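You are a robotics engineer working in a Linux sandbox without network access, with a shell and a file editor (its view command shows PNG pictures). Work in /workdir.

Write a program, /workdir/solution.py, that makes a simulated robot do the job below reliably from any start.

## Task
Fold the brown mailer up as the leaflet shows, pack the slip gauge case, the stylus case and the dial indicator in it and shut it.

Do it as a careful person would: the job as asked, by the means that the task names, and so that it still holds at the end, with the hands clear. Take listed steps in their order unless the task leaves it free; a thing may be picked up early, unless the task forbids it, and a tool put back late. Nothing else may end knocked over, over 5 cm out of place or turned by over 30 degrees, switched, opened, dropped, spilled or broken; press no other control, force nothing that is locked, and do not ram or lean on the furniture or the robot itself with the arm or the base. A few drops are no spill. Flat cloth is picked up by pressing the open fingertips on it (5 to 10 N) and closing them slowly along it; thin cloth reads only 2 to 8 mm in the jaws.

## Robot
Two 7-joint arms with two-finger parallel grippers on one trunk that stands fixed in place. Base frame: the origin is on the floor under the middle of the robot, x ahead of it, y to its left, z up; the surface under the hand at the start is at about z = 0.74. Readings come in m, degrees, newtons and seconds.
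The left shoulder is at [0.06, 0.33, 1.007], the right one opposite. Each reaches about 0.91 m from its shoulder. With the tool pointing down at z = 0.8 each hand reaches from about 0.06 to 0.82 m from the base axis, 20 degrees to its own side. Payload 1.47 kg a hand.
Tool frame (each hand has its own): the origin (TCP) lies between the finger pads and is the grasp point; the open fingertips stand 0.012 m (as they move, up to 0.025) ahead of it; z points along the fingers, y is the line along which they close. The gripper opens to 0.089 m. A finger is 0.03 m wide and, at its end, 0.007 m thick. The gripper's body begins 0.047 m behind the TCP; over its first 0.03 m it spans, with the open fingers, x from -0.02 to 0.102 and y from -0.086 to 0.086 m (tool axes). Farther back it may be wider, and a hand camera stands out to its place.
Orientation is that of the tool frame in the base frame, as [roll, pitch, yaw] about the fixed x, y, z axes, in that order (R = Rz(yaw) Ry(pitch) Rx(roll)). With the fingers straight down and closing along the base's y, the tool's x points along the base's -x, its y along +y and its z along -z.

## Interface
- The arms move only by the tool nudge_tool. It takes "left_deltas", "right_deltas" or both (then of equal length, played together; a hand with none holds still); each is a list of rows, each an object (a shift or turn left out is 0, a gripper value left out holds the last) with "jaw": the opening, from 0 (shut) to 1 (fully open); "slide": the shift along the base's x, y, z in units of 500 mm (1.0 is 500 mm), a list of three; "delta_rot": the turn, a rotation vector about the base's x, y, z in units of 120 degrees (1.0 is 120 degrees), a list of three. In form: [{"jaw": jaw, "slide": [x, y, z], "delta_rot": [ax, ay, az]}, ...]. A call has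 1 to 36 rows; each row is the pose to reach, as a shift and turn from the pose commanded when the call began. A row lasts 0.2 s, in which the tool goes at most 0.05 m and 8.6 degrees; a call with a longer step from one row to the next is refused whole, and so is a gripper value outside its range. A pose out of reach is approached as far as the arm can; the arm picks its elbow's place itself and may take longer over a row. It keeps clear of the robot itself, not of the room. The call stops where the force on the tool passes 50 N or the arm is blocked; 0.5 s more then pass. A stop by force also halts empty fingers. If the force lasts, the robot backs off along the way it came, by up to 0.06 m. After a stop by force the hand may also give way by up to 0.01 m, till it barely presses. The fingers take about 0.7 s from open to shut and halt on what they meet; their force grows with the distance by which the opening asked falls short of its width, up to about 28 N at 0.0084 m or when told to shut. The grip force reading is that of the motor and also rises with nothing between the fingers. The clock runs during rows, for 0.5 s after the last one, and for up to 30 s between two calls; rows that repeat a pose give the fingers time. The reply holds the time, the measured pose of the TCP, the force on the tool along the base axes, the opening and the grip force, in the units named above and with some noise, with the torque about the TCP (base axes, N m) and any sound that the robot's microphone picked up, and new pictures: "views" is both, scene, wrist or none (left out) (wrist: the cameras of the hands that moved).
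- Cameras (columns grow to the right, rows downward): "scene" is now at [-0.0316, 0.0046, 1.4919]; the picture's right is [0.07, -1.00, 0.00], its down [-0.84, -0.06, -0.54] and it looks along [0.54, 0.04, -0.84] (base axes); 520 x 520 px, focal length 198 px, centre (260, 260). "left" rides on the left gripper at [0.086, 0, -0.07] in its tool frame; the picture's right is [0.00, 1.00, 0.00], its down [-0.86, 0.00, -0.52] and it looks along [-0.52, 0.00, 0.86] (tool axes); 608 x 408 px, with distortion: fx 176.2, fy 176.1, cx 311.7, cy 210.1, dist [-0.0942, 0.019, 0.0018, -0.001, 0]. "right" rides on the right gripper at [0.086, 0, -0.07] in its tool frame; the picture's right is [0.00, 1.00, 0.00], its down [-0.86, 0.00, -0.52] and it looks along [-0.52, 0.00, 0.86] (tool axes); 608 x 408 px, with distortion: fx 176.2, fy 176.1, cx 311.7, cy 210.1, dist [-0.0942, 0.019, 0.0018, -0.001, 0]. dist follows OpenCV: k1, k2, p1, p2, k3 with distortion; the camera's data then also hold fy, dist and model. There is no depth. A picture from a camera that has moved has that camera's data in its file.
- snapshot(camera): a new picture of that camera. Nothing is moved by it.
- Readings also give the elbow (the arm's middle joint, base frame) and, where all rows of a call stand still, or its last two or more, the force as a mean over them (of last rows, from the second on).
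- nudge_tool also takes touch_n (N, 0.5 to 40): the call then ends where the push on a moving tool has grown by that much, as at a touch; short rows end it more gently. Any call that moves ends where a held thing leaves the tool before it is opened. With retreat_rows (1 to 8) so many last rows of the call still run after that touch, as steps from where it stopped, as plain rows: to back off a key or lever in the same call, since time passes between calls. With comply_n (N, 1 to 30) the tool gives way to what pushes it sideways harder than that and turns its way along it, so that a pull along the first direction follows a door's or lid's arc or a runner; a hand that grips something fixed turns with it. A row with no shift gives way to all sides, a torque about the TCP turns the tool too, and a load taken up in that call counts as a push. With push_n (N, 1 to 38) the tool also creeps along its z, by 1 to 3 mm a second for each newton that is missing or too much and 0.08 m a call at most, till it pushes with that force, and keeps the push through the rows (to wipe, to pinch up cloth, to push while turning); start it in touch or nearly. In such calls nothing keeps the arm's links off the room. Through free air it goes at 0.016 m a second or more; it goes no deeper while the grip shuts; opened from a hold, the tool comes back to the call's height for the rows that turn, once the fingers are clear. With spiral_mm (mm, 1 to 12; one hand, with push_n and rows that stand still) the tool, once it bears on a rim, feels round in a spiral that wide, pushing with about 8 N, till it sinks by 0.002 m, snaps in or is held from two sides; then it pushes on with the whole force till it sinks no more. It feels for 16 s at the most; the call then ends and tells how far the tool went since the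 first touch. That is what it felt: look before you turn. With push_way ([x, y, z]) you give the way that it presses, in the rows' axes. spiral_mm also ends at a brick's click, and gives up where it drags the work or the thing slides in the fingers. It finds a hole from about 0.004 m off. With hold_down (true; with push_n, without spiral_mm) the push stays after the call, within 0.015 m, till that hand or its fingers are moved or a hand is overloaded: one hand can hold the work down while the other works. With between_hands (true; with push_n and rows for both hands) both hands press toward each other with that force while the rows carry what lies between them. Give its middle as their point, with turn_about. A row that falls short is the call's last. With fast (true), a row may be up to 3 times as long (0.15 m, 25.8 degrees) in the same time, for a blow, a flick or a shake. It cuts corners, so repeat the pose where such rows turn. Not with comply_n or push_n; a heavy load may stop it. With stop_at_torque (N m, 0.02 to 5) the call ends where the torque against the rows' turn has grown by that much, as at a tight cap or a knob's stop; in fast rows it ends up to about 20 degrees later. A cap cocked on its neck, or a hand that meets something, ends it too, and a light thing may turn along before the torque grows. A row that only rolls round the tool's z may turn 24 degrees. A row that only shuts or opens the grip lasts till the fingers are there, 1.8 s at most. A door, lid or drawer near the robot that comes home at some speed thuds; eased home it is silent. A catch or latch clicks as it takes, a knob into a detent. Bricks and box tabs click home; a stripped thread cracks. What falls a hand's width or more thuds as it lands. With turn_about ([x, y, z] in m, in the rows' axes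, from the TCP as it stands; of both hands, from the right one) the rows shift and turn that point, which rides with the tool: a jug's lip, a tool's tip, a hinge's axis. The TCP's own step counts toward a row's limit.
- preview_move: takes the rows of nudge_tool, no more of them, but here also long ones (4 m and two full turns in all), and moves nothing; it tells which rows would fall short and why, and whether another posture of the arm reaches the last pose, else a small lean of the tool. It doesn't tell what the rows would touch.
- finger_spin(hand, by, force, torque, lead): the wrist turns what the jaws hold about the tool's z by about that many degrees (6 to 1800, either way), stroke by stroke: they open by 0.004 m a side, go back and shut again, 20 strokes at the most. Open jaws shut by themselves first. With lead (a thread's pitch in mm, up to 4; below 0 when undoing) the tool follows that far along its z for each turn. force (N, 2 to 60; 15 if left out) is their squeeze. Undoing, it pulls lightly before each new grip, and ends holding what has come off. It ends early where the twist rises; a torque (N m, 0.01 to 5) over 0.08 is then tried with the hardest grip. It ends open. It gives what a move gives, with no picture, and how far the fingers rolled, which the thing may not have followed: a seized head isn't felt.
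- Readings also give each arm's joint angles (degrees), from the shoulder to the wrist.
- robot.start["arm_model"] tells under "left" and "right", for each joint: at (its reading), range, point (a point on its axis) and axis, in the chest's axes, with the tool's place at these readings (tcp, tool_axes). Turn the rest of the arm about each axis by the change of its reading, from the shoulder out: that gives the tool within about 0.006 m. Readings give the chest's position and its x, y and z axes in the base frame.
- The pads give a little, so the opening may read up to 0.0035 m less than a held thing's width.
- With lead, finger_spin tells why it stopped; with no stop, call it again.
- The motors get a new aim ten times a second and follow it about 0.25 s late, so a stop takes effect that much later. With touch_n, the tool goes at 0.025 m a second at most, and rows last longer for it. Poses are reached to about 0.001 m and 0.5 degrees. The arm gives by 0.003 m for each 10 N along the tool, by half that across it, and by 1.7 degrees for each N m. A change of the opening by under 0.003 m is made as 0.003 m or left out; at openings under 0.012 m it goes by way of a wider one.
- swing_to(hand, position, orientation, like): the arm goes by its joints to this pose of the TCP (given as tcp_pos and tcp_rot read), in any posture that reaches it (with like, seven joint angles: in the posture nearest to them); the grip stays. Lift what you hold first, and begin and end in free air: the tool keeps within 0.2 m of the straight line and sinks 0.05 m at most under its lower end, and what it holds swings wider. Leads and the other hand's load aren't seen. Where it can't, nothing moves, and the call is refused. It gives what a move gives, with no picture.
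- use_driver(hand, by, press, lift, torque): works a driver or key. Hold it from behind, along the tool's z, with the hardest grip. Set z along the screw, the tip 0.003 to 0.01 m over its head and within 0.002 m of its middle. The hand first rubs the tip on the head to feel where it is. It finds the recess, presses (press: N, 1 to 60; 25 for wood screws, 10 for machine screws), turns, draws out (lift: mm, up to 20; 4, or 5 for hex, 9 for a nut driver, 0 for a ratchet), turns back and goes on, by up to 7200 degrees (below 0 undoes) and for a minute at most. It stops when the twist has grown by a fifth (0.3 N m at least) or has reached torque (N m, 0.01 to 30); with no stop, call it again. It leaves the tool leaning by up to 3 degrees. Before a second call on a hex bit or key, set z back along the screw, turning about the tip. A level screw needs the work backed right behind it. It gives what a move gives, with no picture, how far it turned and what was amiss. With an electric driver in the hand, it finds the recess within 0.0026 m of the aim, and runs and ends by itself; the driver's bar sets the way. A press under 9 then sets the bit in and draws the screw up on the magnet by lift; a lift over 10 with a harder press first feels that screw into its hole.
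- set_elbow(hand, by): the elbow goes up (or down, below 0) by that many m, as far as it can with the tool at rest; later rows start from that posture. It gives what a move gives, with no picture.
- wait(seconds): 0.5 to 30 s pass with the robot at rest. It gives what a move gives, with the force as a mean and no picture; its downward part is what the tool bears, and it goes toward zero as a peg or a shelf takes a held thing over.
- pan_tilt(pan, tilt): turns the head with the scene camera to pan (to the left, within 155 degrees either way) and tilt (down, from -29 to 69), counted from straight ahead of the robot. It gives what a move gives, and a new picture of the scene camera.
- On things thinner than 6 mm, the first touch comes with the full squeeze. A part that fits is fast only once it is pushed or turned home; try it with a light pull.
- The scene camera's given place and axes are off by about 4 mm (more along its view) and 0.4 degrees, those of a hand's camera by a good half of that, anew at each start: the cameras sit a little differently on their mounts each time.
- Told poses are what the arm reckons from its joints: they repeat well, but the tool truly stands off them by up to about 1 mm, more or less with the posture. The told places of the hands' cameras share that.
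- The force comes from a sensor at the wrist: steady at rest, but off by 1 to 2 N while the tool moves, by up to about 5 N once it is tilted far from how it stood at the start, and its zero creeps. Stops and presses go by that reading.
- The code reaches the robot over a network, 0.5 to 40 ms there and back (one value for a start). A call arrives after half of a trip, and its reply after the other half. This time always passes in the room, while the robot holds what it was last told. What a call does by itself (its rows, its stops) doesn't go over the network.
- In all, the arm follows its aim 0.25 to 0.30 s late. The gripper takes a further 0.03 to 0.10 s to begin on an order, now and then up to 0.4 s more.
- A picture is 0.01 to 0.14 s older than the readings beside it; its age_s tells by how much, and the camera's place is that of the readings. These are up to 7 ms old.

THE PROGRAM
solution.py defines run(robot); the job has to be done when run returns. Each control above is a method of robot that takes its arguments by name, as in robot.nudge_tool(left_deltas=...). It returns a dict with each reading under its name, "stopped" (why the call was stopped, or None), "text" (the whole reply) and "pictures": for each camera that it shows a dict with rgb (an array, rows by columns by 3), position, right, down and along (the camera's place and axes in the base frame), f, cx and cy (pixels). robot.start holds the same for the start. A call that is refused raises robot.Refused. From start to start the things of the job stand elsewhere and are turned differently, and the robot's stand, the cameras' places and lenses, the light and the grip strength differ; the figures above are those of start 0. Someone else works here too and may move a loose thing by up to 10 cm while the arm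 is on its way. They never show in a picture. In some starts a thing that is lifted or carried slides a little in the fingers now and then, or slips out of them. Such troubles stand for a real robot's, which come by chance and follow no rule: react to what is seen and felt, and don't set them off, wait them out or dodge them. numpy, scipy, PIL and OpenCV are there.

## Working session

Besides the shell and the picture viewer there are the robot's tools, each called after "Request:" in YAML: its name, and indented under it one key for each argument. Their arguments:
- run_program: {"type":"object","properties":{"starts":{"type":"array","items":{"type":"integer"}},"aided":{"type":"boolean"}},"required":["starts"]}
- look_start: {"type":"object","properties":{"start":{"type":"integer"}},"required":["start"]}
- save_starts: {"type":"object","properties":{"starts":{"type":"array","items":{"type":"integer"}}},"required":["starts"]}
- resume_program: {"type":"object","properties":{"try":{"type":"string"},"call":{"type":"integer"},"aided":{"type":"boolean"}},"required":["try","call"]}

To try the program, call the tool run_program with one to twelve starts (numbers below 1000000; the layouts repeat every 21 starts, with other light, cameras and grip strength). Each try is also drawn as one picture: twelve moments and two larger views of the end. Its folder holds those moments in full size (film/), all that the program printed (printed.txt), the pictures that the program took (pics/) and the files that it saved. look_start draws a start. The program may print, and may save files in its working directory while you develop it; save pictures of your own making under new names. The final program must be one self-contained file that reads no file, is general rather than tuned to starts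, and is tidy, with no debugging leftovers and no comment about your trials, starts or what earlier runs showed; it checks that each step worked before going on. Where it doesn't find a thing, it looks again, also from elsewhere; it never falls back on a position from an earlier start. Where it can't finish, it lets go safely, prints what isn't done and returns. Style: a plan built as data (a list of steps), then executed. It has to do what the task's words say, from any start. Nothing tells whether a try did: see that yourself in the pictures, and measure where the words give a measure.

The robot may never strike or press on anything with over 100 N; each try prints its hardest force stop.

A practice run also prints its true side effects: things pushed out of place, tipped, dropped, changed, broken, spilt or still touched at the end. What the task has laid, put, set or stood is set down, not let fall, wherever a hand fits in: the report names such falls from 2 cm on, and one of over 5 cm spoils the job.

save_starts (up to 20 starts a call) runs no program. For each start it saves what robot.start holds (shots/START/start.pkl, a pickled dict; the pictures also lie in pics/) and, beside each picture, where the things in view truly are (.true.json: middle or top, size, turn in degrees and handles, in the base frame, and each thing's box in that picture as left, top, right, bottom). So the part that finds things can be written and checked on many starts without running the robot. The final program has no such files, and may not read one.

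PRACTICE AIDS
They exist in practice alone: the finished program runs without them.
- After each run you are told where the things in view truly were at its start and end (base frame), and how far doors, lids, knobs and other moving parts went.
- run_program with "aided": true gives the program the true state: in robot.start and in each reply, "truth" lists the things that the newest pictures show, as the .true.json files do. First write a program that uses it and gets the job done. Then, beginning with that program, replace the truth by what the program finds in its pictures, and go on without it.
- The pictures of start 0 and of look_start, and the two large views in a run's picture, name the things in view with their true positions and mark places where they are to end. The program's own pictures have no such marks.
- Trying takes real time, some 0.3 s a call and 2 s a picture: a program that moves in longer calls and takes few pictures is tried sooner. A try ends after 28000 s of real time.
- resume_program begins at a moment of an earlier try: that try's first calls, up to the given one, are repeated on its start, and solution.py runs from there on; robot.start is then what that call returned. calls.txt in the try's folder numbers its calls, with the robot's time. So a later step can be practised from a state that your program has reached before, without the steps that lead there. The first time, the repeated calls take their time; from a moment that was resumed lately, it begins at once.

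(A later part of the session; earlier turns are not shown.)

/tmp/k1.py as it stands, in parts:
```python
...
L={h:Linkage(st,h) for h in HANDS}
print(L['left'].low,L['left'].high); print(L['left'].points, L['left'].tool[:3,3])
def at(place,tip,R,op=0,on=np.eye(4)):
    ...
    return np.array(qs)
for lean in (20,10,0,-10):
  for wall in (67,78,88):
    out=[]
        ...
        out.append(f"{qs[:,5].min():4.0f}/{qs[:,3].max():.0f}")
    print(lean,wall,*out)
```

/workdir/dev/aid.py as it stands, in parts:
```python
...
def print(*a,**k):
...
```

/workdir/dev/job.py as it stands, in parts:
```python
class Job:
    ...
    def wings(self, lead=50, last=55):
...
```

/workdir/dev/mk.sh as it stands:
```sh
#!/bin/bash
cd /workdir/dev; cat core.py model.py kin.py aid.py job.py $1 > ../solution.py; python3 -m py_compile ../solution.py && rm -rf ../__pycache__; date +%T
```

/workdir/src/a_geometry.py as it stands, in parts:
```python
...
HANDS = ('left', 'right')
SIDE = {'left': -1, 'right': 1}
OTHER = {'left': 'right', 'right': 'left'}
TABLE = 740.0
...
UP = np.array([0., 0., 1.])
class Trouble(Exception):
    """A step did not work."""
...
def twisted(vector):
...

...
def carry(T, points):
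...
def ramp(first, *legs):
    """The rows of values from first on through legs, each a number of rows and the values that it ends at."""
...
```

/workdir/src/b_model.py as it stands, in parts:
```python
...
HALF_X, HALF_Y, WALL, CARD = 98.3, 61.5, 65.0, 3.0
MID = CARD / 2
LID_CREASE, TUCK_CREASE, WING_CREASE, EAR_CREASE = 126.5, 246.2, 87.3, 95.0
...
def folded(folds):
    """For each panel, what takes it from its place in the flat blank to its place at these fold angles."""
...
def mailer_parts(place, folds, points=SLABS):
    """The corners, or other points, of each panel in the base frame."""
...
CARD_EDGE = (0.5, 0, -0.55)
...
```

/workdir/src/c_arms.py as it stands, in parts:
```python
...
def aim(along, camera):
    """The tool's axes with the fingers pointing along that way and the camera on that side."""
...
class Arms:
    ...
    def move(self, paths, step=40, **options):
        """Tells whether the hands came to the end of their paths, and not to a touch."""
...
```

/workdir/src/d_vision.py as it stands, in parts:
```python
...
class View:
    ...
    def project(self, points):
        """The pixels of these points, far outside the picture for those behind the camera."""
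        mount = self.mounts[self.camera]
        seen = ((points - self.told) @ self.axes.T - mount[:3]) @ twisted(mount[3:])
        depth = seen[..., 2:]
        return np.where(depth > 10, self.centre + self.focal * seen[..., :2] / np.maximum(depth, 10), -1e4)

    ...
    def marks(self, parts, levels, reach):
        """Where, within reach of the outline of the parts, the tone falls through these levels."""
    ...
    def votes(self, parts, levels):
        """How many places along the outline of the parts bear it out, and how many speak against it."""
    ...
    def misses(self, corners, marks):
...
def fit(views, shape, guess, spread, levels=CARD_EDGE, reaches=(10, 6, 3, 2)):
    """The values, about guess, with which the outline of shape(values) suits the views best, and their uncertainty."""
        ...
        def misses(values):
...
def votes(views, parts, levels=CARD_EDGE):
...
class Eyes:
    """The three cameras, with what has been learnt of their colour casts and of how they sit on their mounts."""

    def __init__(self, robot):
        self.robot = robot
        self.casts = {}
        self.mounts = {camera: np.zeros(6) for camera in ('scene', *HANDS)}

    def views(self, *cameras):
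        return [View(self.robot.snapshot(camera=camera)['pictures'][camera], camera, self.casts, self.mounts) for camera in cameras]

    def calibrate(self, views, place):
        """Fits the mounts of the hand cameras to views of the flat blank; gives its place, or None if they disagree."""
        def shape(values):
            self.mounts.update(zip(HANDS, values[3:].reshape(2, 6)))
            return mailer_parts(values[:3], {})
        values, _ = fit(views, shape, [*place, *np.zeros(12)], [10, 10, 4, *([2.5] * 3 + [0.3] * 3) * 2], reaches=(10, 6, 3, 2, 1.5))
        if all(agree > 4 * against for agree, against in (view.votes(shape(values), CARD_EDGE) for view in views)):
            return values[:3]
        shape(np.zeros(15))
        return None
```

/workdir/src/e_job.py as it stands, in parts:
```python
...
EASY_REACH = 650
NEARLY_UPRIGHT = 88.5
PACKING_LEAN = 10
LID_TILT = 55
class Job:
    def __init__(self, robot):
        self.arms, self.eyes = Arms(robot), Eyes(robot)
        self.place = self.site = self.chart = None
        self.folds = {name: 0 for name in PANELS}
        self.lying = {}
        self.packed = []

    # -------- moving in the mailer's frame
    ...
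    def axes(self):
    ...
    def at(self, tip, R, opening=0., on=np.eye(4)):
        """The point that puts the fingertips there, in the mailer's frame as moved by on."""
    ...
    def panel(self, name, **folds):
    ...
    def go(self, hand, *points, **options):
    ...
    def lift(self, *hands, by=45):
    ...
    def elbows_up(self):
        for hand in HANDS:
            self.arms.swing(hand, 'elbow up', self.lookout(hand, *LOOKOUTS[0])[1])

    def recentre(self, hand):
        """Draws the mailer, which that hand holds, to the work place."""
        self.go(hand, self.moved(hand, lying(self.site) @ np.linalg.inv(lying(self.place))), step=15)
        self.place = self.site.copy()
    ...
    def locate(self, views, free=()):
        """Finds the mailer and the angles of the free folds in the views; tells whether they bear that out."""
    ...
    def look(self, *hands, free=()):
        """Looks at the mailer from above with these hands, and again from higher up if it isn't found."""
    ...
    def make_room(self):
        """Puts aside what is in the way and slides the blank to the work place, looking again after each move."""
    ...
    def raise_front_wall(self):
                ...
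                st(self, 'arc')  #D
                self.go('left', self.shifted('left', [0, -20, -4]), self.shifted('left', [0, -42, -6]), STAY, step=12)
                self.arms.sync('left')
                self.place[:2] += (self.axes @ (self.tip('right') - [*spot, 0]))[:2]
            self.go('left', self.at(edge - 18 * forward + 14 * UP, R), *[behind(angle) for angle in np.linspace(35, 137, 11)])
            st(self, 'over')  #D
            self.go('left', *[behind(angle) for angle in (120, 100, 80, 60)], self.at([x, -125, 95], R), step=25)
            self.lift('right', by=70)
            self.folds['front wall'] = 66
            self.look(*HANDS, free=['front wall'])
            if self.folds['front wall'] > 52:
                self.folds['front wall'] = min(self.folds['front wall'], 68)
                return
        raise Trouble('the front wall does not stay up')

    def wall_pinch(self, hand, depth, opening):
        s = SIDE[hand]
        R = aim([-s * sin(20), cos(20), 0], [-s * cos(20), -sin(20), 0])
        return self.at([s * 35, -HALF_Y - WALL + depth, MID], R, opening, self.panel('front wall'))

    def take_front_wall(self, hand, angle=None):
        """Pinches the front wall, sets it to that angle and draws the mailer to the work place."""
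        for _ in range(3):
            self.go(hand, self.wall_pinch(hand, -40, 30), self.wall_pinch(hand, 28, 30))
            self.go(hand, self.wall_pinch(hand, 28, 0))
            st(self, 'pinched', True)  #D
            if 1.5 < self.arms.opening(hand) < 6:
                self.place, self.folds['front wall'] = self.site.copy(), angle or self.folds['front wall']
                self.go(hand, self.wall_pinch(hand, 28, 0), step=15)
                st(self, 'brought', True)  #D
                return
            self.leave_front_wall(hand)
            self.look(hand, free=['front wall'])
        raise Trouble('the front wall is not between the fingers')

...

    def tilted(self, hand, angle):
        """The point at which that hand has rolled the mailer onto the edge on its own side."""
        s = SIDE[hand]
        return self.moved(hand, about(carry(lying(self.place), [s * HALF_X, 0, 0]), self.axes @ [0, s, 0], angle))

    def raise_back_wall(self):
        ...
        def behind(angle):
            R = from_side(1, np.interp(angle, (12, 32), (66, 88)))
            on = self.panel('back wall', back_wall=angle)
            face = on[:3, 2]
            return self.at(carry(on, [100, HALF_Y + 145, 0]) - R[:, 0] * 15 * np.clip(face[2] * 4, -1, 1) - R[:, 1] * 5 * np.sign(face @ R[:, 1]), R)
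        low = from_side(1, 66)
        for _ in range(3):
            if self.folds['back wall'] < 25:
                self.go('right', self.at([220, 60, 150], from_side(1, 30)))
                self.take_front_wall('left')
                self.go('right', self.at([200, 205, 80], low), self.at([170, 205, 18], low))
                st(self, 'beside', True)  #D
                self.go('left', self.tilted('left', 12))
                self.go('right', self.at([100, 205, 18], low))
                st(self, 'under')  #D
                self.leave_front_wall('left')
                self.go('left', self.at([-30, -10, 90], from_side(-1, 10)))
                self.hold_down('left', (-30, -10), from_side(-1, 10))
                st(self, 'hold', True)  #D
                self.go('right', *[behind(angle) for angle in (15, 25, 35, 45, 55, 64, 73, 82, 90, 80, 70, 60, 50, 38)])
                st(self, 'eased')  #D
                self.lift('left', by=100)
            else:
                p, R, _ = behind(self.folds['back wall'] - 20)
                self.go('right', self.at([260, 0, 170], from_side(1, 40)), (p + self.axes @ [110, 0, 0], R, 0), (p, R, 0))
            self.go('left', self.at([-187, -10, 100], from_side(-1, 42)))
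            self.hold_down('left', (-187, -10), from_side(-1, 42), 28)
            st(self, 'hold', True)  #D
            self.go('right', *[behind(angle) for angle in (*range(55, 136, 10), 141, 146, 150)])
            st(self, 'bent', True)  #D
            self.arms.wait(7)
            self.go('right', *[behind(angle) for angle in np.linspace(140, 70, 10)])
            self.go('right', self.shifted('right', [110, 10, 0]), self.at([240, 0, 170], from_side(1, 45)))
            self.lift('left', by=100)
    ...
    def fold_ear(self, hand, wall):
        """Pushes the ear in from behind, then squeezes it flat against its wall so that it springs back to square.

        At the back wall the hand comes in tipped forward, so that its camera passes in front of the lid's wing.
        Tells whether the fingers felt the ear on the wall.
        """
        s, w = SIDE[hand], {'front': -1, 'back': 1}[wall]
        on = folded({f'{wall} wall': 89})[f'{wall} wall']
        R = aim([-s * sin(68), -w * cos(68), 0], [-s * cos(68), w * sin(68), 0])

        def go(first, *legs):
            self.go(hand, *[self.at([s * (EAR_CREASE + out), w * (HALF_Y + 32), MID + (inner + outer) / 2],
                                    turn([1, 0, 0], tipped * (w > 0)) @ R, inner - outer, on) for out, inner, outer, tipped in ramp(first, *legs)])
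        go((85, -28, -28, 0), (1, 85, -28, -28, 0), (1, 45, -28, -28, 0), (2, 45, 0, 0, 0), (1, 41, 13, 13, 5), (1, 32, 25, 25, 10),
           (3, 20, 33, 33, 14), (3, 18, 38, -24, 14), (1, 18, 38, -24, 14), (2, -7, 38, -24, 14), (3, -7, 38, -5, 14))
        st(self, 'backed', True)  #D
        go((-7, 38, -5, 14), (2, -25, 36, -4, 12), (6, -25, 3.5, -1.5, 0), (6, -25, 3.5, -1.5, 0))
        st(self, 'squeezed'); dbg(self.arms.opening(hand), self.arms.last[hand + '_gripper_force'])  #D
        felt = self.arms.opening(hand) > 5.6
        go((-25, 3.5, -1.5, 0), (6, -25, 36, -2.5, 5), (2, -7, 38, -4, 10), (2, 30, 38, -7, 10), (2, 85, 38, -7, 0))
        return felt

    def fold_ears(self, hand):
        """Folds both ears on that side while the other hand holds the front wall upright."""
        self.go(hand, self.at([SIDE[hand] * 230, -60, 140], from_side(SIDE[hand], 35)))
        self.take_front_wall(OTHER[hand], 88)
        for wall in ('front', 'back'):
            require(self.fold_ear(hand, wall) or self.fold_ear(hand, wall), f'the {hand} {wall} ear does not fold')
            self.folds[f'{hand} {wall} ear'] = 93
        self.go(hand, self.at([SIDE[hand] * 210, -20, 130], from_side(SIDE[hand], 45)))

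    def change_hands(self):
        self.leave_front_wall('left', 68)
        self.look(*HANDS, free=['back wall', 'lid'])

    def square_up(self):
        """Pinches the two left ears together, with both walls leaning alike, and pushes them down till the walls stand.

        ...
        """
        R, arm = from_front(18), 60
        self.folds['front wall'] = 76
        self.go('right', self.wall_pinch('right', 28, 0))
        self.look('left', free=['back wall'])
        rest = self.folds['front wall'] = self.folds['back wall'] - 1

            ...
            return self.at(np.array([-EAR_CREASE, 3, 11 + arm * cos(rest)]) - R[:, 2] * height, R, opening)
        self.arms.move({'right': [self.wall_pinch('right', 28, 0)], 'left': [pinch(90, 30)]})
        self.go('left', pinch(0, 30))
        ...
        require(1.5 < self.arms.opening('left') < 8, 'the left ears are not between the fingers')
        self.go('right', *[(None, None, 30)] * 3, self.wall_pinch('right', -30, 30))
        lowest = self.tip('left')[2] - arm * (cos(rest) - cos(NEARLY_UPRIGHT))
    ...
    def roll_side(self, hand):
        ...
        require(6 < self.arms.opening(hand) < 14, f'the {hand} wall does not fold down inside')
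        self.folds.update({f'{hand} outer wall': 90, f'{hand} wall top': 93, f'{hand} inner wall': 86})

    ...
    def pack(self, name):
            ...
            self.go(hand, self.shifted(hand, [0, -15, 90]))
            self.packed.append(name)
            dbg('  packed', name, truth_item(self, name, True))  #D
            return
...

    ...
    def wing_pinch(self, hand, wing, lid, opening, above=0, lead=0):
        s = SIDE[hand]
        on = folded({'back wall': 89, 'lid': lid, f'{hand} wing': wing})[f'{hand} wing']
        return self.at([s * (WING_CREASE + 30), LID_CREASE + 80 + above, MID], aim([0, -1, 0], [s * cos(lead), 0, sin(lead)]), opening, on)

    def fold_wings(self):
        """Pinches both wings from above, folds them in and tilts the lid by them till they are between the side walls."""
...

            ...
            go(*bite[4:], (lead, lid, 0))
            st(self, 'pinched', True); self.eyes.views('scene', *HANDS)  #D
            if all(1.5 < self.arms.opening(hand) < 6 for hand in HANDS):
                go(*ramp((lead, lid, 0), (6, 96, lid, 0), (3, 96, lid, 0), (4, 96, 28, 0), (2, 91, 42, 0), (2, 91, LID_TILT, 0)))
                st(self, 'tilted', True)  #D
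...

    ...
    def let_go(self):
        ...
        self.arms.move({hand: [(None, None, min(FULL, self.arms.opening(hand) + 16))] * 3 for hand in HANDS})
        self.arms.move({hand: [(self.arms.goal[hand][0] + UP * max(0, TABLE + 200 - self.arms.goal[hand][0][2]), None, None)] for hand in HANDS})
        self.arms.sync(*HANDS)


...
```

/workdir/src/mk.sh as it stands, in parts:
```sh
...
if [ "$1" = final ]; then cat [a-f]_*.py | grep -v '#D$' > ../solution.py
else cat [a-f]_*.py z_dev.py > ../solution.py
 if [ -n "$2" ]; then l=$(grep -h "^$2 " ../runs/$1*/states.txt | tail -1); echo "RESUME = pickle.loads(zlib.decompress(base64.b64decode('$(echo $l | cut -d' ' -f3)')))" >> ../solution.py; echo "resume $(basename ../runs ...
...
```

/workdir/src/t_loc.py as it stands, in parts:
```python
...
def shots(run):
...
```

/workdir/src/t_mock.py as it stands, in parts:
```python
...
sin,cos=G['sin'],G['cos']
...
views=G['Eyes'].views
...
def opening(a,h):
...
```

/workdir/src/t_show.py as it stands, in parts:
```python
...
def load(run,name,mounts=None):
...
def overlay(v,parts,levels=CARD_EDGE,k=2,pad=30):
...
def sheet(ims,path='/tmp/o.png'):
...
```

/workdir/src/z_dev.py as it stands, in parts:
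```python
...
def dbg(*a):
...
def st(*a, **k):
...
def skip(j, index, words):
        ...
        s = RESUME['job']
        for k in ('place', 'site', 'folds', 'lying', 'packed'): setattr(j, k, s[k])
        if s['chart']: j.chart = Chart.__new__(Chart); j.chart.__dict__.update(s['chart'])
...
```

```bash
cd /workdir/src; cat > /tmp/t7.py <<'E'
exec(open('/workdir/src/t_loc.py').read())
from scipy.optimize import least_squares
np.set_printoptions(precision=2,suppress=True,linewidth=200)
for run in ('046_start13','046_start38','046_start46','046_start27'):
  S=[s for s in shots(run) if s['step']==2 and s['cam']!='scene'][:4]
  mounts={h:np.zeros(6) for h in HANDS}; views=[load(s['run'],s['pic'],mounts) for s in S]; marks=[]; own=[]
  for v in views:
    def shape(values):
        mounts[v.camera]=values
        return mailer_parts(S[0]['place'], {})
    values,d=fit([v], shape, np.zeros(6), [10]*3+[2]*3, reaches=(10,8,6,5,4,3,3,2,2,1.5))
    marks.append(v.marks(shape(values),CARD_EDGE,1.5)); own.append(round(float(v.misses(np.vstack(shape(values)),marks[-1]).std()),2))
  print(run,'own',own)
  told=[v.told.copy() for v in views]; axes=[v.axes.copy() for v in views]
  for mode in ('arm shift','arm tilt','view shift','common tilt'):
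    def res(x,split=False):
        mounts.update(zip(HANDS,x[3:15].reshape(2,6))); c=np.vstack(mailer_parts(x[:3],{})); e=x[15:].reshape(4,3)
        for i,v in enumerate(views):
            k=HANDS.index(v.camera); v.told=told[i]+(e[k] if mode=='arm shift' else e[i] if mode=='view shift' else 0)
            v.axes=axes[i]@twisted(e[k]*.1 if mode=='arm tilt' else e[0]*.1 if mode=='common tilt' else np.zeros(3)).T
        r=[v.misses(c,m) for v,m in zip(views,marks)]
        return r if split else np.concatenate([0.3*np.concatenate(r),x[3:15]/([2.5]*3+[.3]*3+[2.5]*3+[.3]*3),x[15:]/3])
    x=least_squares(res,np.array([*S[0]['place'],*np.zeros(24)])).x
    print('  ',mode,(x[:3]-S[0]['place']).round(1),x[3:6].round(1),x[9:12].round(1),x[15:27 if mode=='view shift' else 21].round(1),[round(float(r.std()),2) for r in res(x,True)])
E
timeout 500 python3 /tmp/t7.py
```

```text
046_start13 own [0.47, 0.44, 0.49, 0.52]
   arm shift [ 1.9  0.9 -0.4] [ 1.9  0.2 -0. ] [-3.1  0.1 -1.2] [-1.8 -1.7  0.2  1.8  1.7  1.6] [0.45, 0.47, 0.52, 0.54]
   arm tilt [ 1.5 -0.2 -0.4] [ 2.7 -0.5 -1. ] [-2.3  0.9 -2.5] [-3.6  2.2 -1.7  0.6 -2.3 -0.3] [0.53, 0.5, 0.52, 0.54]
   view shift [ 2.8  0.6 -0.3] [ 0.8 -0.2 -0.7] [-0.9  0.3 -1.3] [-0.1 -0.7  0.9  1.7 -1.   0.5 -1.7 -1.  -0.2  0.1  2.8  1.4] [0.46, 0.45, 0.49, 0.52]
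   common tilt [ 0.2  0.2 -0.9] [ 5.3 -0.4 -1.1] [-3.2  0.1 -3.4] [-1.8  2.2 -4.3  0.   0.   0. ] [0.82, 0.8, 0.66, 0.69]
046_start38 own [0.49, 0.46, 0.53, 0.59]
   arm shift [ 1.3  0.2 -0.1] [1.  1.1 2. ] [-1.4 -0.9  2.1] [ 1.8 -1.1 -1.7 -1.8  1.1 -3.3] [0.54, 0.48, 0.58, 0.56]
   arm tilt [1.5 0.5 0. ] [-0.1 -0.2  3.5] [-2.3 -2.5  4.1] [-0.5 -3.   0.1  1.3  1.8  2.4] [0.62, 0.6, 0.53, 0.62]
   view shift [ 1.5 -0.  -0.1] [-0.3 -0.1  2.1] [-1.2 -2.   2.6] [ 2.7  0.2 -1.8 -0.7  0.7 -2.5  0.2 -1.1 -0.9 -2.1  0.3 -2.2] [0.49, 0.46, 0.56, 0.57]
   common tilt [1.6 0.4 0.5] [-0.7 -0.9  2.7] [-3.9 -3.1  4.5] [ 0.8 -0.4  4.7  0.   0.   0. ] [0.73, 0.7, 0.58, 0.61]
046_start46 own [0.44, 0.43, 0.44, 0.49]
   arm shift [ 1.1 -0.5 -0. ] [ 1.5 -0.6  1.2] [2.3 2.7 2.8] [-0.1 -1.9 -2.   0.1  1.9 -1.5] [0.44, 0.42, 0.45, 0.5]
   arm tilt [ 0.5 -0.2 -0. ] [ 1.8 -2.   2.5] [2.5 1.4 3.6] [-1.8  0.5  0.6  2.8  0.1 -0.2] [0.51, 0.53, 0.52, 0.52]
   view shift [ 0.4 -0.2 -0.1] [ 0.9 -1.5  1.4] [1.8 0.6 1.9] [-0.  -0.6 -1.4  2.   2.4 -0.7 -1.6 -1.2 -1.4 -0.4 -0.6 -1.2] [0.43, 0.42, 0.45, 0.49]
   common tilt [-1.  -0.3 -0.1] [ 3.7 -2.4  2. ] [0.9 1.  3. ] [ 0.4  2.7 -0.2  0.   0.   0. ] [0.81, 0.83, 0.65, 0.67]
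046_start27 own [0.44, 0.44, 0.46, 0.51]
   arm shift [ 0.3 -1.  -0.4] [1.2 1.5 2.1] [ 1.1 -0.5 -1. ] [-0.7  0.4 -1.4  0.7 -0.4  0.9] [0.47, 0.45, 0.49, 0.5]
   arm tilt [ 0.7 -1.  -0.5] [1.7 0.9 3.4] [ 1.8  0.1 -1.6] [ 0.7  0.1 -0.8 -0.6 -1.2  0.3] [0.45, 0.44, 0.49, 0.49]
   view shift [ 0.4 -1.8 -0.4] [1.  0.1 1.9] [ 0.6  0.3 -0.7] [ 0.5  0.3 -1.5 -0.3 -0.4  0.3 -1.6  0.4 -0.8  1.3 -0.3  0.8] [0.45, 0.44, 0.48, 0.49]
   common tilt [ 1.2 -0.8 -0.6] [1.4 1.2 3.6] [ 2.6  0.1 -1.5] [ 0.  -1.4 -1.2  0.   0.   0. ] [0.47, 0.47, 0.49, 0.5]
```

```bash
cd /workdir; for r in 046_start46 046_start38 046_start27 046_start22 046_start31; do echo $r; grep -E '^(squeezed|beside|closed|side held|brought)' runs/$r/log.txt | sed -E 's/^([a-z ]+) t[0-9]+ .*(B\([^)]*\)).*/\1\2/' | tr '\n' ' '; echo; done
```

```text
046_start46
broughtB(1,0,2;0) besideB(1,0,2;0) broughtB(0,0,2;0) squeezedB(-1,0,2;0) squeezedB(-1,-1,2;0) broughtB(-1,0,1;0) squeezedB(-1,0,1;0) squeezedB(0,-1,1;0) besideB(-2,0,2;0) closedB(0,0,1;0) side heldB(-1,0,2;0) besideB(0,1,2;0) closedB(0,1,2;0) 
046_start38
broughtB(0,-1,2;0) besideB(0,0,2;0) broughtB(-2,1,2;0) squeezedB(-1,0,2;0) squeezedB(-3,-1,2;0) broughtB(-1,-2,2;0) squeezedB(-1,-1,2;0) squeezedB(-2,-1,2;0) besideB(0,-3,1;0) closedB(1,-4,1;0) side heldB(0,-4,2;0) besideB(-1,-3,2;0) closedB(-1,-2,2;0) 
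046_start27
broughtB(0,0,3;0) besideB(0,0,3;0) broughtB(-1,0,2;0) squeezedB(-1,1,2;0) squeezedB(-2,0,2;0) broughtB(-1,0,2;0) squeezedB(0,0,2;0) squeezedB(-1,-1,2;0) besideB(0,-2,2;0) closedB(0,-2,2;0) side heldB(0,-2,2;0) besideB(0,-1,2;0) closedB(0,-1,2;0) 
046_start22
broughtB(1,0,2;0) besideB(1,0,2;0) broughtB(0,0,2;0) squeezedB(0,0,2;0) squeezedB(-1,-1,1;0) broughtB(1,0,2;0) squeezedB(1,0,2;0) squeezedB(1,0,2;0) besideB(1,-2,2;0) closedB(1,-2,1;0) side heldB(1,-2,2;0) besideB(0,-3,2;0) closedB(0,-3,2;0) 
046_start31
broughtB(1,0,3;0) besideB(1,0,2;0) broughtB(0,0,2;0) squeezedB(0,0,2;0) squeezedB(0,0,2;0) broughtB(0,0,2;0) squeezedB(1,0,1;0) squeezedB(1,-1,1;0) besideB(2,-1,2;0) closedB(1,-1,2;0) side heldB(1,0,2;0) besideB(0,0,2;0) closedB(-1,0,2;0) 
```

```bash
cd /workdir/src; python3 - <<'E'
s=open('d_vision.py').read()
def rep(a,b,n=1):
    global s
    assert s.count(a)==n,(a,s.count(a))
    s=s.replace(a,b)
rep("""        mount = self.mounts[self.camera]
        seen = ((points - self.told) @ self.axes.T - mount[:3]) @ twisted(mount[3:])
""","""        shift, on_hand, of_arm = self.mounts[self.camera]
        seen = ((points - self.told) @ (twisted(of_arm) @ self.axes.T) - shift) @ twisted(on_hand)
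""")
rep('''    """The three cameras, with what has been learnt of their colour casts and of how they sit on their mounts."""''',
'''    """The three cameras, with their colour casts and their mounts: a shift and a twist on the hand, and a twist of the arm."""''')
rep("{camera: np.zeros(6) for camera in ('scene', *HANDS)}","{camera: np.zeros((3, 3)) for camera in ('scene', *HANDS)}")
rep("values[3:].reshape(2, 6)","values[3:].reshape(2, 3, 3)")
rep("""        values, _ = fit(views, shape, [*place, *np.zeros(12)], [10, 10, 4, *([2.5] * 3 + [0.3] * 3) * 2], reaches=(10, 6, 3, 2, 1.5))
        if all(agree > 4 * against""","""        values, _ = fit(views, shape, [*place, *np.zeros(18)], [10, 10, 4, *np.repeat([2.5, 0.3, 0.2] * 2, 3)], reaches=(10, 8, 6, 4, 3, 2))
        if all(agree > 3 * against""")
rep("shape(np.zeros(15))","shape(np.zeros(21))")
open('d_vision.py','w').write(s)
E
sed -i 's/np.zeros(6)/np.zeros((3,3))/' t_show.py t_v1.py t_v2.py
cat > /tmp/t8.py <<'E'
exec(open('/workdir/src/t_loc.py').read())
import time
for run in sys.argv[1:]:
  A=shots(run); S=[s for s in A if s['step']==2 and s['cam']!='scene']
  S=S[:4] if run.endswith('13') else S[-4:] if len(S)==4 else S[:2]+S[-2:]
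  e=Eyes(None); views=[load(s['run'],s['pic'],e.mounts) for s in S]; t=time.time()
  p=e.calibrate(views,S[0]['place']+[3,-2,0.5]); 
  print(run,p is not None and (p-S[0]['place']),*[v.votes(mailer_parts(p,{}),CARD_EDGE) for v in views],round(time.time()-t,1))
  B=[s for s in A if s['step'] in (3,4,6,8,17,18,19) and s['cam']!='scene']; groups=[]
  for s in B:
    if groups and s['call']==groups[-1][-1]['call']+1: groups[-1].append(s)
    else: groups.append([s])
  out=[]
  for g in groups:
    s=g[0]; v=[load(x['run'],x['pic'],e.mounts) for x in g]
    if s['place'] is None or abs(v[0].told[2]-1002)>6: continue
    folds=dict(s['after']['folds'] if s['step']<8 else s['job']['folds']); folds.update(s['folds'])
    free={3:['front wall'],4:['back wall','lid'],6:['back wall','lid'],8:['back wall']}.get(s['step'],[])
    shape=lambda x: mailer_parts(x[:3],{**folds,**dict(zip(free,x[3:]))})
    x,d=fit(v,shape,[*(s['place']+[2,-2,.5]),*[folds[f] for f in free]],[12,12,5]+[8]*len(free)); a,b=votes(v,shape(x)); er=x[:3]-s['place']
    out.append(f"{s['step']}:{er[0]:.1f},{er[1]:.1f}({a}/{b})")
  print('    ',*out)
E
timeout 560 python3 /tmp/t8.py 046_start13 046_start38 046_start46 046_start27 046_start22 046_start31 045_start18 045_start4
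```

```text
046_start13 [ 1.5  0.1 -0.4] [287   4] [290  13] [354   5] [353   3] 0.3
    
046_start38 [ 1.3  0.8 -0.1] [170  13] [165   9] [254  10] [244  16] 0.3
     3:0.8,0.3(374/36) 3:0.4,-0.3(396/32) 3:0.3,0.3(447/13) 4:3.4,1.0(352/11) 6:1.3,0.7(463/20) 8:-1.2,1.0(249/13) 8:1.1,-0.2(308/17) 17:2.1,0.8(287/24) 18:2.4,0.3(325/8) 19:0.6,0.3(318/9)
046_start46 [ 0.3 -0.2 -0.1] [292   4] [288  11] [376   4] [367   5] 0.3
     3:0.9,0.4(568/6) 4:-0.3,-0.0(623/14) 6:-1.7,-0.0(514/55) 8:-0.1,1.0(265/10) 8:0.9,-0.4(286/20) 17:0.9,0.9(305/35) 18:-0.2,-0.3(280/27) 19:1.1,0.2(328/9)
046_start27 [ 0.7 -1.2 -0.4] [305  12] [303  11] [374   5] [378   4] 0.3
     3:1.0,-1.2(581/16) 4:0.4,-1.6(629/13) 6:-1.2,-1.2(560/19) 8:-0.0,-1.1(273/7) 8:2.3,0.3(281/12) 17:2.6,-0.8(307/9) 18:2.1,-1.0(307/11) 19:2.7,-1.7(301/3)
046_start22 [ 0.2  0.7 -0.5] [260  12] [249  12] [322   4] [313   3] 0.3
     3:-0.1,0.6(572/16) 4:-0.0,0.1(587/16) 6:-0.5,0.2(534/18) 8:-0.3,-0.7(256/0) 8:1.4,1.2(297/8) 17:1.6,1.4(329/5) 18:1.7,1.4(328/6) 19:0.5,0.6(239/43) 19:0.9,0.8(299/1)
046_start31 [ 0.2 -0.3  0.1] [299   6] [297  13] [359   4] [385   4] 0.3
     3:-0.2,0.3(589/9) 4:0.2,-0.2(575/38) 6:-0.7,0.0(539/24) 8:1.4,-0.8(251/4) 8:0.6,1.5(303/16) 17:0.6,0.6(305/19) 18:0.5,0.3(305/18) 19:0.9,-0.8(261/13)
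045_start18 [ 0.7 -0.1  0.5] [199   7] [208   7] [283   8] [274  12] 0.3
     3:0.2,-0.9(556/14) 4:-0.3,-1.4(398/48) 6:-0.4,-0.9(543/10) 8:-0.9,-1.2(252/29) 8:0.7,2.4(274/5) 17:1.5,0.6(291/12) 18:0.7,-0.0(284/10) 19:0.4,-0.7(312/5) 19:0.6,-0.6(321/10) 19:0.5,-0.8(321/4)
045_start4 [ 0.9 -0.5 -0.1] [301  13] [305  14] [372   6] [374   4] 0.3
     3:0.2,-1.1(621/24) 3:0.7,-1.2(594/17) 4:1.1,-0.7(622/9) 6:0.5,-0.7(601/19) 8:1.4,-1.7(256/0) 8:1.0,0.0(305/7) 17:1.7,0.5(301/12) 18:0.7,-0.4(316/7) 19:0.8,-1.6(276/2)
```

```bash
cd /workdir; for r in 046_start46 046_start38 046_start27 046_start22 046_start31; do echo $r; python3 dev/sum.py $r 20 | grep -E '^20 (looked|over|bitten|pinched|STOP|  astray)' | sed -E 's/front wall~88//; s/ [lr](iw|wt)=[0-9]+//g' | cut -c4-200; done
```

```text
046_start46
looked t497 P(496.2,-12.1,-90.0)  back wall~86 lid~3 B(-2.1,-0.2,1.0;0) 
over t509 L(-117,59,191)F(0,-0,0)w66q[-38,54,91,99,-56,84,-160] R(116,59,191)F(-0,1,-0)w66q[-42,55,92,101,-56,85,-162] B(-2,-0,1;0) lid=-1 
bitten t511 L(-116,51,145)F(-1,-0,0)w23q[-39,56,88,104,-58,80,-159] R(116,51,146)F(1,1,-1)w22q[-43,57,90,106,-59,81,-160] B(4,-0,2;-1) llw=17 rlw=18 
pinched t518 L(-107,38,145)F(-2,-1,0)w3q[-39,56,89,106,-58,79,-156] R(107,38,145)F(2,1,-1)w3q[-44,56,91,108,-59,80,-158] B(1,1,1;-2) llw=52 rlw=48 
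046_start38
looked t501 P(491.1,-10.0,-91.1)  back wall~85 lid~7 B(-1.0,0.9,1.0;1) 
over t514 L(-117,49,192)F(0,0,0)w66q[-44,52,94,107,-58,79,-158] R(117,48,190)F(0,-0,0)w66q[-49,52,96,110,-58,79,-157] B(-1,1,1;1) lid=3 
bitten t516 L(-117,44,146)F(-2,0,0)w23q[-44,54,90,111,-61,75,-156] R(116,45,144)F(2,1,-0)w23q[-48,55,92,114,-62,76,-155] B(-10,-1,1;1) llw=16 rlw=13 
pinched t523 L(-106,31,145)F(-1,1,3)w3q[-44,53,91,113,-61,74,-154] R(106,31,142)F(1,-1,0)w3q[-48,54,93,116,-62,75,-153] B(-3,1,1;7) llw=43 lid=5 rlw=56 
046_start27
looked t415 P(496.0,-10.9,-90.1)  back wall~87 lid~7 B(-0.9,-2.0,1.0;0) 
over t427 L(-117,50,190)F(-0,0,0)w66q[-43,52,92,106,-57,80,-158] R(118,50,190)F(-1,-0,-0)w66q[-47,53,95,108,-58,81,-160] B(-1,-2,1;0) lid=3 
bitten t429 L(-116,45,144)F(-2,0,-0)w23q[-43,54,90,110,-61,76,-156] R(116,45,144)F(1,0,-0)w23q[-47,55,91,112,-62,76,-157] B(-9,-1,2;1) llw=16 rlw=12 
pinched t437 L(-106,32,143)F(-1,1,3)w3q[-43,54,90,112,-61,75,-154] R(107,31,143)F(-1,-1,-1)w3q[-47,55,92,114,-62,76,-155] B(-3,1,2;6) llw=43 lid=4 rlw=56 
046_start22
looked t456 P(493.9,-10.5,-90.5)  back wall~87 lid~8 B(0.5,-0.9,1.0;0) fw=89 lid=3 
over t468 L(-117,48,191)F(0,0,0)w66q[-43,52,93,107,-58,79,-158] R(117,48,190)F(1,-0,0)w66q[-48,53,96,109,-59,80,-157] B(1,-1,1;0) bw=90 lid=3 
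bitten t470 L(-116,44,145)F(-3,0,0)w22q[-43,53,90,111,-61,75,-156] R(116,45,144)F(3,0,0)w23q[-48,54,92,114,-62,75,-155] B(-4,0,2;1) bw=90 llw=16 lid=5 rlw=18 
pinched t476 L(-107,31,144)F(-2,-0,0)w3q[-43,53,91,113,-62,75,-154] R(106,31,143)F(3,1,0)w3q[-48,54,92,115,-62,75,-154] B(-0,1,2;3) bw=90 llw=46 lid=5 rlw=53 
046_start31
looked t445 P(496.4,-9.6,-90.1)  back wall~87 lid~4 B(0.4,-0.4,1.0;0) 
over t457 L(-117,56,191)F(-0,-0,0)w66q[-40,54,91,101,-57,83,-160] R(117,56,191)F(-0,1,0)w66q[-44,54,93,103,-57,83,-161] B(0,-0,1;0) lid=-0 
bitten t459 L(-115,49,145)F(-1,-0,-0)w22q[-40,55,88,106,-59,79,-158] R(116,49,146)F(1,1,-0)w23q[-44,57,91,108,-60,79,-158] B(0,1,2;0) llw=19 rlw=16 
pinched t466 L(-107,35,144)F(-3,-0,0)w3q[-41,54,89,108,-59,78,-156] R(107,36,145)F(2,2,0)w3q[-44,56,91,110,-60,79,-156] B(0,2,1;0) llw=50 lid=1 rlw=50 
```

```bash
cd /workdir/src; cat > /tmp/t9.py <<'E'
exec(open('/workdir/src/t_loc.py').read())
ims=[]
for run in sys.argv[1:]:
  A=shots(run); S=[s for s in A if s['step']==2 and s['cam']!='scene']; S=S[-4:] if len(S)==4 else S[:2]+S[-2:]
  e=Eyes(None); e.calibrate([load(s['run'],s['pic'],e.mounts) for s in S],S[0]['place'])
  G=[s for s in A if s['step']==20][-3:]; V={s['cam']:load(s['run'],s['pic'],e.mounts) for s in G}
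  truth=[s['place'] for s in G if s['place'] is not None][0]; p0=G[0]['after']['place']
  folds={**G[0]['job']['folds'],'back wall':89,'lid':4,'left wing':50,'right wing':50}; free=['lid','left wing','right wing']
  shape=lambda x: mailer_parts(x[:3],{**folds,**dict(zip(free,x[3:]))})
  for cams in (HANDS,('scene',),('scene',*HANDS)):
    v=[V[c] for c in cams]; x,d=fit(v,shape,[*p0,4,50,50],[12,12,5,8,8,8])
    print(run,cams[0],len(cams),'true',truth-p0,'err',x[:3]-truth,x[3:],d[:3],votes(v,shape(x)))
  if run==sys.argv[1]: ims=[overlay(V[c],shape(x),k=1+(c=='scene'),pad=60) for c in V]
sheet(ims)
E
timeout 560 python3 /tmp/t9.py 046_start38 046_start46 046_start27 046_start22 046_start31
```

```text
046_start38 left 2 true [0.9 3.  7.1] err [ 2.5  1.  -0.8] [ 8.3 44.3 56.1] [0.7 0.4 0.5] [325  61]
046_start38 scene 1 true [0.9 3.  7.1] err [ 5.8 -4.5 -1.9] [ 7.2 49.9 49.9] [3.  2.4 2.2] [94  0]
046_start38 scene 3 true [0.9 3.  7.1] err [ 2.5  0.9 -0.8] [ 8.3 44.6 56.2] [0.7 0.4 0.5] [402  56]
046_start46 left 2 true [ 0.8 -0.9 -2. ] err [ 2.2  1.1 -0.2] [ 3.2 51.4 49.1] [0.3 0.3 0.2] [427  38]
046_start46 scene 1 true [ 0.8 -0.9 -2. ] err [ 5.5 -5.4 -0.5] [ 2.7 51.1 49.2] [2.4 2.2 1.7] [109   0]
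046_start46 scene 3 true [ 0.8 -0.9 -2. ] err [ 2.3  1.1 -0.2] [ 3.1 51.8 48.8] [0.3 0.3 0.3] [501  35]
046_start27 left 2 true [1.  2.9 6.1] err [ 1.6 -1.1  0.1] [ 7.3 45.2 53.5] [0.3 0.6 0.3] [334  55]
046_start27 scene 1 true [1.  2.9 6.1] err [ 1.2  1.3 -0.6] [ 7.5 49.  50.1] [2.2 2.1 1.7] [104   0]
046_start27 scene 3 true [1.  2.9 6.1] err [ 1.6 -0.8  0.2] [ 7.5 44.8 53.5] [0.3 0.6 0.3] [437  54]
046_start22 left 2 true [1.1 0.5 3.5] err [ 1.   2.1 -0. ] [ 6.5 47.6 56.6] [0.4 0.6 0.3] [299  54]
046_start22 scene 1 true [1.1 0.5 3.5] err [-7.9  1.8 -0.3] [ 7.8 50.  50.8] [1.8 2.2 1.5] [108   0]
046_start22 scene 3 true [1.1 0.5 3.5] err [ 0.9  1.9 -0. ] [ 9.9 41.7 51.2] [0.4 0.6 0.3] [368  50]
046_start31 left 2 true [ 1.6 -0.4  0.1] err [ 0.7  0.6 -0.5] [ 5.4 51.2 48.6] [0.3 0.5 0.3] [318  31]
046_start31 scene 1 true [ 1.6 -0.4  0.1] err [ 4.5 -1.2 -0.5] [ 3.6 50.8 50.6] [2.4 2.5 1.7] [102   0]
046_start31 scene 3 true [ 1.6 -0.4  0.1] err [ 0.8  0.7 -0.4] [ 5.4 51.2 48.7] [0.3 0.5 0.3] [413  35]
```

View /tmp/o.png

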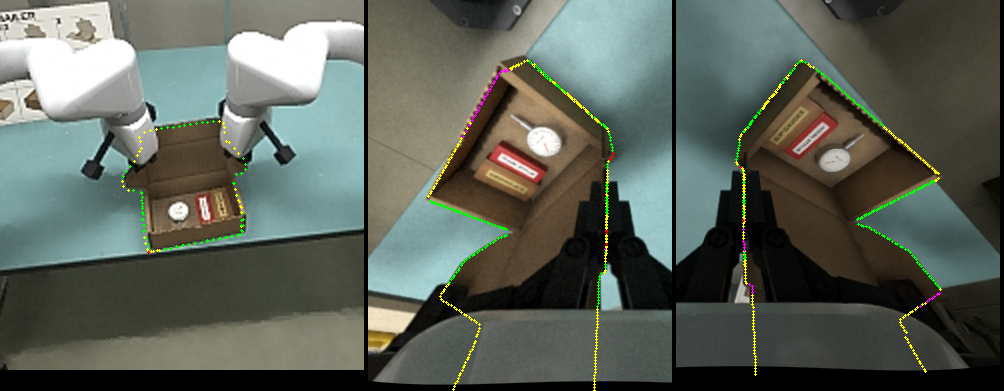

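```bash
cd /workdir/src; python3 - <<'E'
s=open('/tmp/k1.py').read()
s=s.replace("for lean in (20,10,0,-10):","for X,lean in ((60,7),(60,-5),(60,-10),(35,-5),(35,7)):").replace("for wall in (67,78,88):","for wall in (72,76,88):").replace("[s*35,","[s*X,").replace("print(lean,wall","print(X,lean,wall")
s=s.replace("print(L['left'].low,L['left'].high); print(L['left'].points, L['left'].tool[:3,3])","")
open('/tmp/k1.py','w').write(s)
E
timeout 300 python3 /tmp/k1.py; grep -h '^site' ../runs/0*/log.txt | sort | uniq -c
```

```text
60 7 72   10/150    9/153   14/146    2/162    5/160   13/152   17/140    1/168
60 7 76   13/146   11/149   15/142    8/158    9/157   13/149   18/137    8/164
60 7 88   28/135   27/137   28/133   26/147   25/146   26/139   29/128   26/152
60 -5 72   29/142   27/145   33/138   21/155   25/153   31/144   36/133   13/162
60 -5 76   30/139   29/141   34/135   24/152   27/149   32/141   37/130   19/158
60 -5 88   40/130   39/132   42/129   35/141   36/140   40/134   44/126   33/147
60 -10 72   36/140   35/143   40/136   30/153   33/151   39/142   43/131   21/159
60 -10 76   37/137   36/140   41/134   32/150   34/147   39/139   44/129   26/156
60 -10 88   46/130   45/132   48/129   41/141   42/140   46/134   51/126   38/146
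35 -5 72   31/140   29/142   35/136   25/153   29/150   33/142   38/131   16/159
35 -5 76   32/137   31/139   36/133   27/149   29/147   34/139   39/129   22/155
35 -5 88   41/130   40/132   44/129   37/140   38/140   41/134   46/125   34/145
35 7 72   12/146   11/149   16/142    6/159    9/157   15/148   19/137    1/165
35 7 76   14/143   13/146   17/139    9/156   11/153   15/145   20/134    8/161
35 7 88   29/132   28/134   29/129   26/145   26/143   27/135   30/126   25/150
      1 site [470. -60. -90.] 316 0
      2 site [475. -60. -90.] 324 0
      1 site [495. -10. -90.] 308 0
      2 site [495. -10. -90.] 312 0
      2 site [495. -10. -90.] 316 0
      1 site [495. -10. -90.] 320 0
      1 site [495. -10. -90.] 356 0
      2 site [495. -10. -90.] 416 0
```

```bash
cd /workdir/src; python3 - <<'E'
s=open('e_job.py').read()
def rep(a,b,n=1):
    global s
    assert s.count(a)==n,(a,s.count(a))
    s=s.replace(a,b)
a=s.index("    def wall_pinch("); b=s.index("    def tilted(")
s=s[:a]+'''    def wall_pinch(self, hand, angle, depth=28, opening=0):
        """The point astride the front wall, with the hand leaning inward so that the wrist stays bent."""
        s = SIDE[hand]
        R = aim([s * sin(8), cos(8), 0], [-s, 0, 0])
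        return self.at([s * 62, -HALF_Y - WALL + depth, MID], R, opening, self.panel('front wall', front_wall=angle))

    def take_front_wall(self, hand, angle):
        """Pinches the front wall, sets it to that angle and draws the mailer to the work place."""
        for _ in range(3):
            first = self.folds['front wall'] + 9
            self.go(hand, self.wall_pinch(hand, first, -40, 40), self.wall_pinch(hand, first, 28, 40))
            self.go(hand, self.wall_pinch(hand, first))
            st(self, 'pinched', True)  #D
            if 1.5 < self.arms.opening(hand) < 6:
                self.place, self.folds['front wall'] = self.site.copy(), angle
                self.go(hand, self.wall_pinch(hand, angle), step=15)
                st(self, 'brought', True)  #D
                return
            self.leave_front_wall(hand)
            self.look(*HANDS)
        raise Trouble('the front wall is not between the fingers')

    def leave_front_wall(self, hand):
        self.go(hand, self.wall_pinch(hand, LEANING), *[self.wall_pinch(hand, LEANING, 28, 40)] * 3, self.wall_pinch(hand, LEANING, -30, 40))
        self.folds['front wall'] = AT_REST

'''+s[b:]
rep("NEARLY_UPRIGHT = 88.5\n","AT_REST, LEANING, NEARLY_UPRIGHT, UPRIGHT = 67, 76, 88.5, 89\n")
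rep("""            self.folds['front wall'] = 66
""","""            self.folds['front wall'] = AT_REST
""")
rep("""min(self.folds['front wall'], 68)
                return
""","""min(self.folds['front wall'], AT_REST)
                return
            if self.folds['front wall'] < 20:
                self.make_room()
""")
rep("self.take_front_wall('left')","self.take_front_wall('left', LEANING)")
rep("carry(on, [100, HALF_Y + 145, 0])","carry(on, [np.interp(angle, (20, 40), (100, 90)), HALF_Y + 145, 0])")
rep("""                self.lift('left', by=100)
            else:
""","""                self.lift('left', by=100)
                self.folds['back wall'] = 39
                self.look('left', free=['back wall'])
            else:
""")
rep("self.take_front_wall(OTHER[hand], 88)","self.take_front_wall(OTHER[hand], NEARLY_UPRIGHT)")
rep("self.leave_front_wall('left', 68)","self.leave_front_wall('left')")
rep("""        self.folds['front wall'] = 76
        self.go('right', self.wall_pinch('right', 28, 0))
""","""        self.folds['front wall'] = LEANING
        self.go('right', self.wall_pinch('right', LEANING))
""")
rep("rest = self.folds['front wall'] = self.folds['back wall'] - 1","rest = self.folds['back wall'] - 1")
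rep("{'right': [self.wall_pinch('right', 28, 0)], 'left'","{'right': [self.wall_pinch('right', rest)], 'left'")
rep("self.wall_pinch('right', -30, 30))","self.wall_pinch('right', rest, -30, 30))")
rep("""        self.folds.update({f'{hand} outer wall': 90,""","""        self.folds.update({'front wall': UPRIGHT, 'back wall': UPRIGHT, f'{hand} outer wall': 90,""")
s=s.replace("folded({'back wall': 89, ","folded({'back wall': UPRIGHT, ").replace("folded({f'{wall} wall': 89})","folded({f'{wall} wall': UPRIGHT})")
rep("""[s * (WING_CREASE + 30), LID_CREASE""","""[s * (WING_CREASE + 30) + self.slid, LID_CREASE""")
rep("""        self.packed = []
""","""        self.slid = 0
""")
rep("""            self.packed.append(name)
""","")
rep("""            st(self, 'pinched', True); self.eyes.views('scene', *HANDS)  #D
            if all(1.5 < self.arms.opening(hand) < 6 for hand in HANDS):
                go(*ramp((lead, lid, 0), (6, 96,""","""            st(self, 'pinched', True)  #D
            if all(1.5 < self.arms.opening(hand) < 6 for hand in HANDS):
                self.slid = WING_CREASE * sin(self.skew(lead)) / sin(lead)
                go(*ramp((lead, lid, 0), (2, lead + 5, lid, 0), (5, 96,""")
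rep("""    def fold_wings(self):""","""    def skew(self, wings):
        \"\"\"By how much the box has turned while the fingers closed on its wings.\"\"\"
        place = self.place
        self.folds.update({'left wing': wings, 'right wing': wings})
        self.locate(self.eyes.views(*HANDS), ['lid', 'left wing', 'right wing'])
        skew, self.place = self.place[2] - place[2], place
        dbg('NOTE skew', skew)  #D
        return np.clip(skew, -7, 7)

    def fold_wings(self):""")
rep("""        self.arms.move({hand: [(self.arms.goal[hand][0] + UP * max(0, TABLE + 200 - self.arms.goal[hand][0][2]), None, None)] for hand in HANDS})
""","""        for hand in HANDS:
            p, R = self.arms.goal[hand]
            if p[2] < TABLE + 180:
                p = p - 70 * R[:, 2]
                self.go(hand, (p, None, None), (p + UP * max(0, TABLE + 180 - p[2]), None, None))
""")
open('e_job.py','w').write(s)
z=open('z_dev.py').read().replace("'lying', 'packed')","'lying', 'slid')"); open('z_dev.py','w').write(z)
E
grep -n "wall_pinch\|'front wall'\] =" e_job.py | cut -c1-150; ./mk.sh; sed -n 1,87p t_mock.py | head -90
```

```text
317:            self.folds['front wall'] = AT_REST
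320:                self.folds['front wall'] = min(self.folds['front wall'], AT_REST)
326:    def wall_pinch(self, hand, angle, depth=28, opening=0):
336:            self.go(hand, self.wall_pinch(hand, first, -40, 40), self.wall_pinch(hand, first, 28, 40))
337:            self.go(hand, self.wall_pinch(hand, first))
340:                self.place, self.folds['front wall'] = self.site.copy(), angle
341:                self.go(hand, self.wall_pinch(hand, angle), step=15)
349:        self.go(hand, self.wall_pinch(hand, LEANING), *[self.wall_pinch(hand, LEANING, 28, 40)] * 3, self.wall_pinch(hand, LEANING, -30, 40))
350:        self.folds['front wall'] = AT_REST
444:        self.folds['front wall'] = LEANING
445:        self.go('right', self.wall_pinch('right', LEANING))
451:        self.arms.move({'right': [self.wall_pinch('right', rest)], 'left': [pinch(90, 30)]})
456:        self.go('right', *[(None, None, 30)] * 3, self.wall_pinch('right', rest, -30, 30))
13:36:16
"""kinematic stand-in with stubbed vision: python3 t_mock.py START [v]"""
import sys,pickle,json,os,numpy as np
from scipy.spatial.transform import Rotation
os.makedirs('/tmp/mock',exist_ok=True); os.chdir('/tmp/mock')
G={}
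exec(open('/workdir/solution.py').read(),G)
N=int(sys.argv[1]); V=len(sys.argv)>2
out=[]
class Mock:
    class Refused(Exception): pass
    def __init__(s,n):
        s.start=pickle.load(open(f'/workdir/shots/{n}/start.pkl','rb')); s.th={}
        for c in ('scene','left','right'):
            for x in json.load(open(f'/workdir/shots/{n}/pics/000_{c}.true.json'))['things']: s.th[x['name']]=x
        s.K={h:G['Linkage'](s.start,h) for h in('left','right')}
        s.q={h:np.array(s.start[h+'_joint angles']) for h in s.K}; s.w={h:.0888 for h in s.K}; s.t=0; s.calls=0; s.pics=0; s.step=''; s.seen=set()
    def reply(s):
        r=dict(s.start); r['t']=s.t; r['text']=''; r['stopped']=None; s.calls+=1
        for h in s.K:
            p,R=s.K[h].forward(s.q[h])[:2]
            r[h+'_tcp_pos']=(p/1000).tolist(); r[h+'_tcp_rot']=Rotation.from_matrix(R).as_euler('xyz',degrees=True).tolist()
            r[h+'_joint angles']=s.q[h].round(1).tolist(); r[h+'_gripper_width']=s.w[h] if h not in JOB[0].arms.carried else .05
        return r
    def snapshot(s,camera):
        s.pics+=1; return s.reply()
    def nudge_tool(s,left_deltas=None,right_deltas=None,**k):
        for h,rows in(('left',left_deltas),('right',right_deltas)):
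            if not rows: continue
            p0,R0=s.K[h].forward(s.q[h])[:2]; assert len(rows)<=36
            for r in rows:
                s.q[h],m=s.K[h].solve(s.q[h],p0+np.array(r['slide'])*500,Rotation.from_rotvec(np.radians(np.array(r['delta_rot'])*120)).as_matrix()@R0,20)
                if 'jaw' in r: s.w[h]=r['jaw']*.0888
                mg=np.minimum(s.q[h]-s.K[h].low,s.K[h].high-s.q[h])
                if (mg.min()<1 or m>.01) and (s.step,h,m>.01) not in s.seen: s.seen.add((s.step,h,m>.01)); out.append(f"{'MISS' if m>.01 else 'lim'}:{s.step}{h[0]}q{mg.argmin()+1}"); G['dbg']('LIMIT',h,s.q[h].round(),m)
        s.t+=.2*len(left_deltas or right_deltas)+.5
        return s.reply()
    def wait(s,seconds):
        s.t+=seconds; return s.reply()
    def swing_to(s,hand,position,orientation,like=None):
        s.q[hand]=np.array(like); s.t+=4; return s.reply()
M=Mock(N); JOB=[]
sin,cos=G['sin'],G['cos']
def tr(name):
    t=M.th[name]; T=np.array([*np.array(t['centre'][:2])*1000,t['yaw']])
    return np.array([T[0]-13*sin(T[2]),T[1]+13*cos(T[2]),T[2]-90]) if 'dial' in name else T
J=G['Job']; init=J.__init__
def _init(j,r): init(j,r); JOB.append(j)
J.__init__=_init
def locate(j,views,free=()):
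    if j.place is None: j.place=tr('brown mailer')
    return True
J.locate=locate
def note(j,views,names):
    for n in names:
        if n not in j.lying: j.lying[n]=tr(n)
    return []
J.note_items=note; J.standing_out=lambda *a:False
G['fit_item']=lambda v,i,p:p.copy()
G['Eyes'].calibrate=lambda e,v,p:p
views=G['Eyes'].views
cache={}
def vs(e,*c):
    M.pics+=len(c)
    for k in c:
        if k not in cache: cache[k]=G['View'](M.start['pictures'][k],k,e.casts,e.mounts)
    return [cache[k] for k in c]
G['Eyes'].views=vs
req=G['require']
G['require']=lambda f,c:req(f,c) if 'room' in c or 'table' in c or 'short' in c else None
op=G['Arms'].opening
def opening(a,h):
    w=op(a,h); import inspect; fn=inspect.stack()[1]
    return 3 if fn.function=='take_front_wall' else fn.frame.f_locals['item'].width if fn.function=='pick' else w
G['Arms'].opening=opening
sk=G['skip']
def skip(j,i,w): M.step=str(i); j.arms.clicks=4; return sk(j,i,w)
G['skip']=skip
for nm in('park','stroke'):
    def wrap(f,nm):
        def g(j,*a):
            r=f(j,*a); out.append('S' if nm=='stroke' else f'{a[0][:4]}{j.lying[a[0]][:2].round().astype(int)}'); return r
        return g
    setattr(J,nm,wrap(getattr(J,nm),nm))
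G['run'](M)
j=JOB[0]
print(N,tr('brown mailer').round(),j.site,j.chart.front,f't{M.t:.0f} c{M.calls} p{M.pics}',*out)
if V: print(open('log.txt').read())
```

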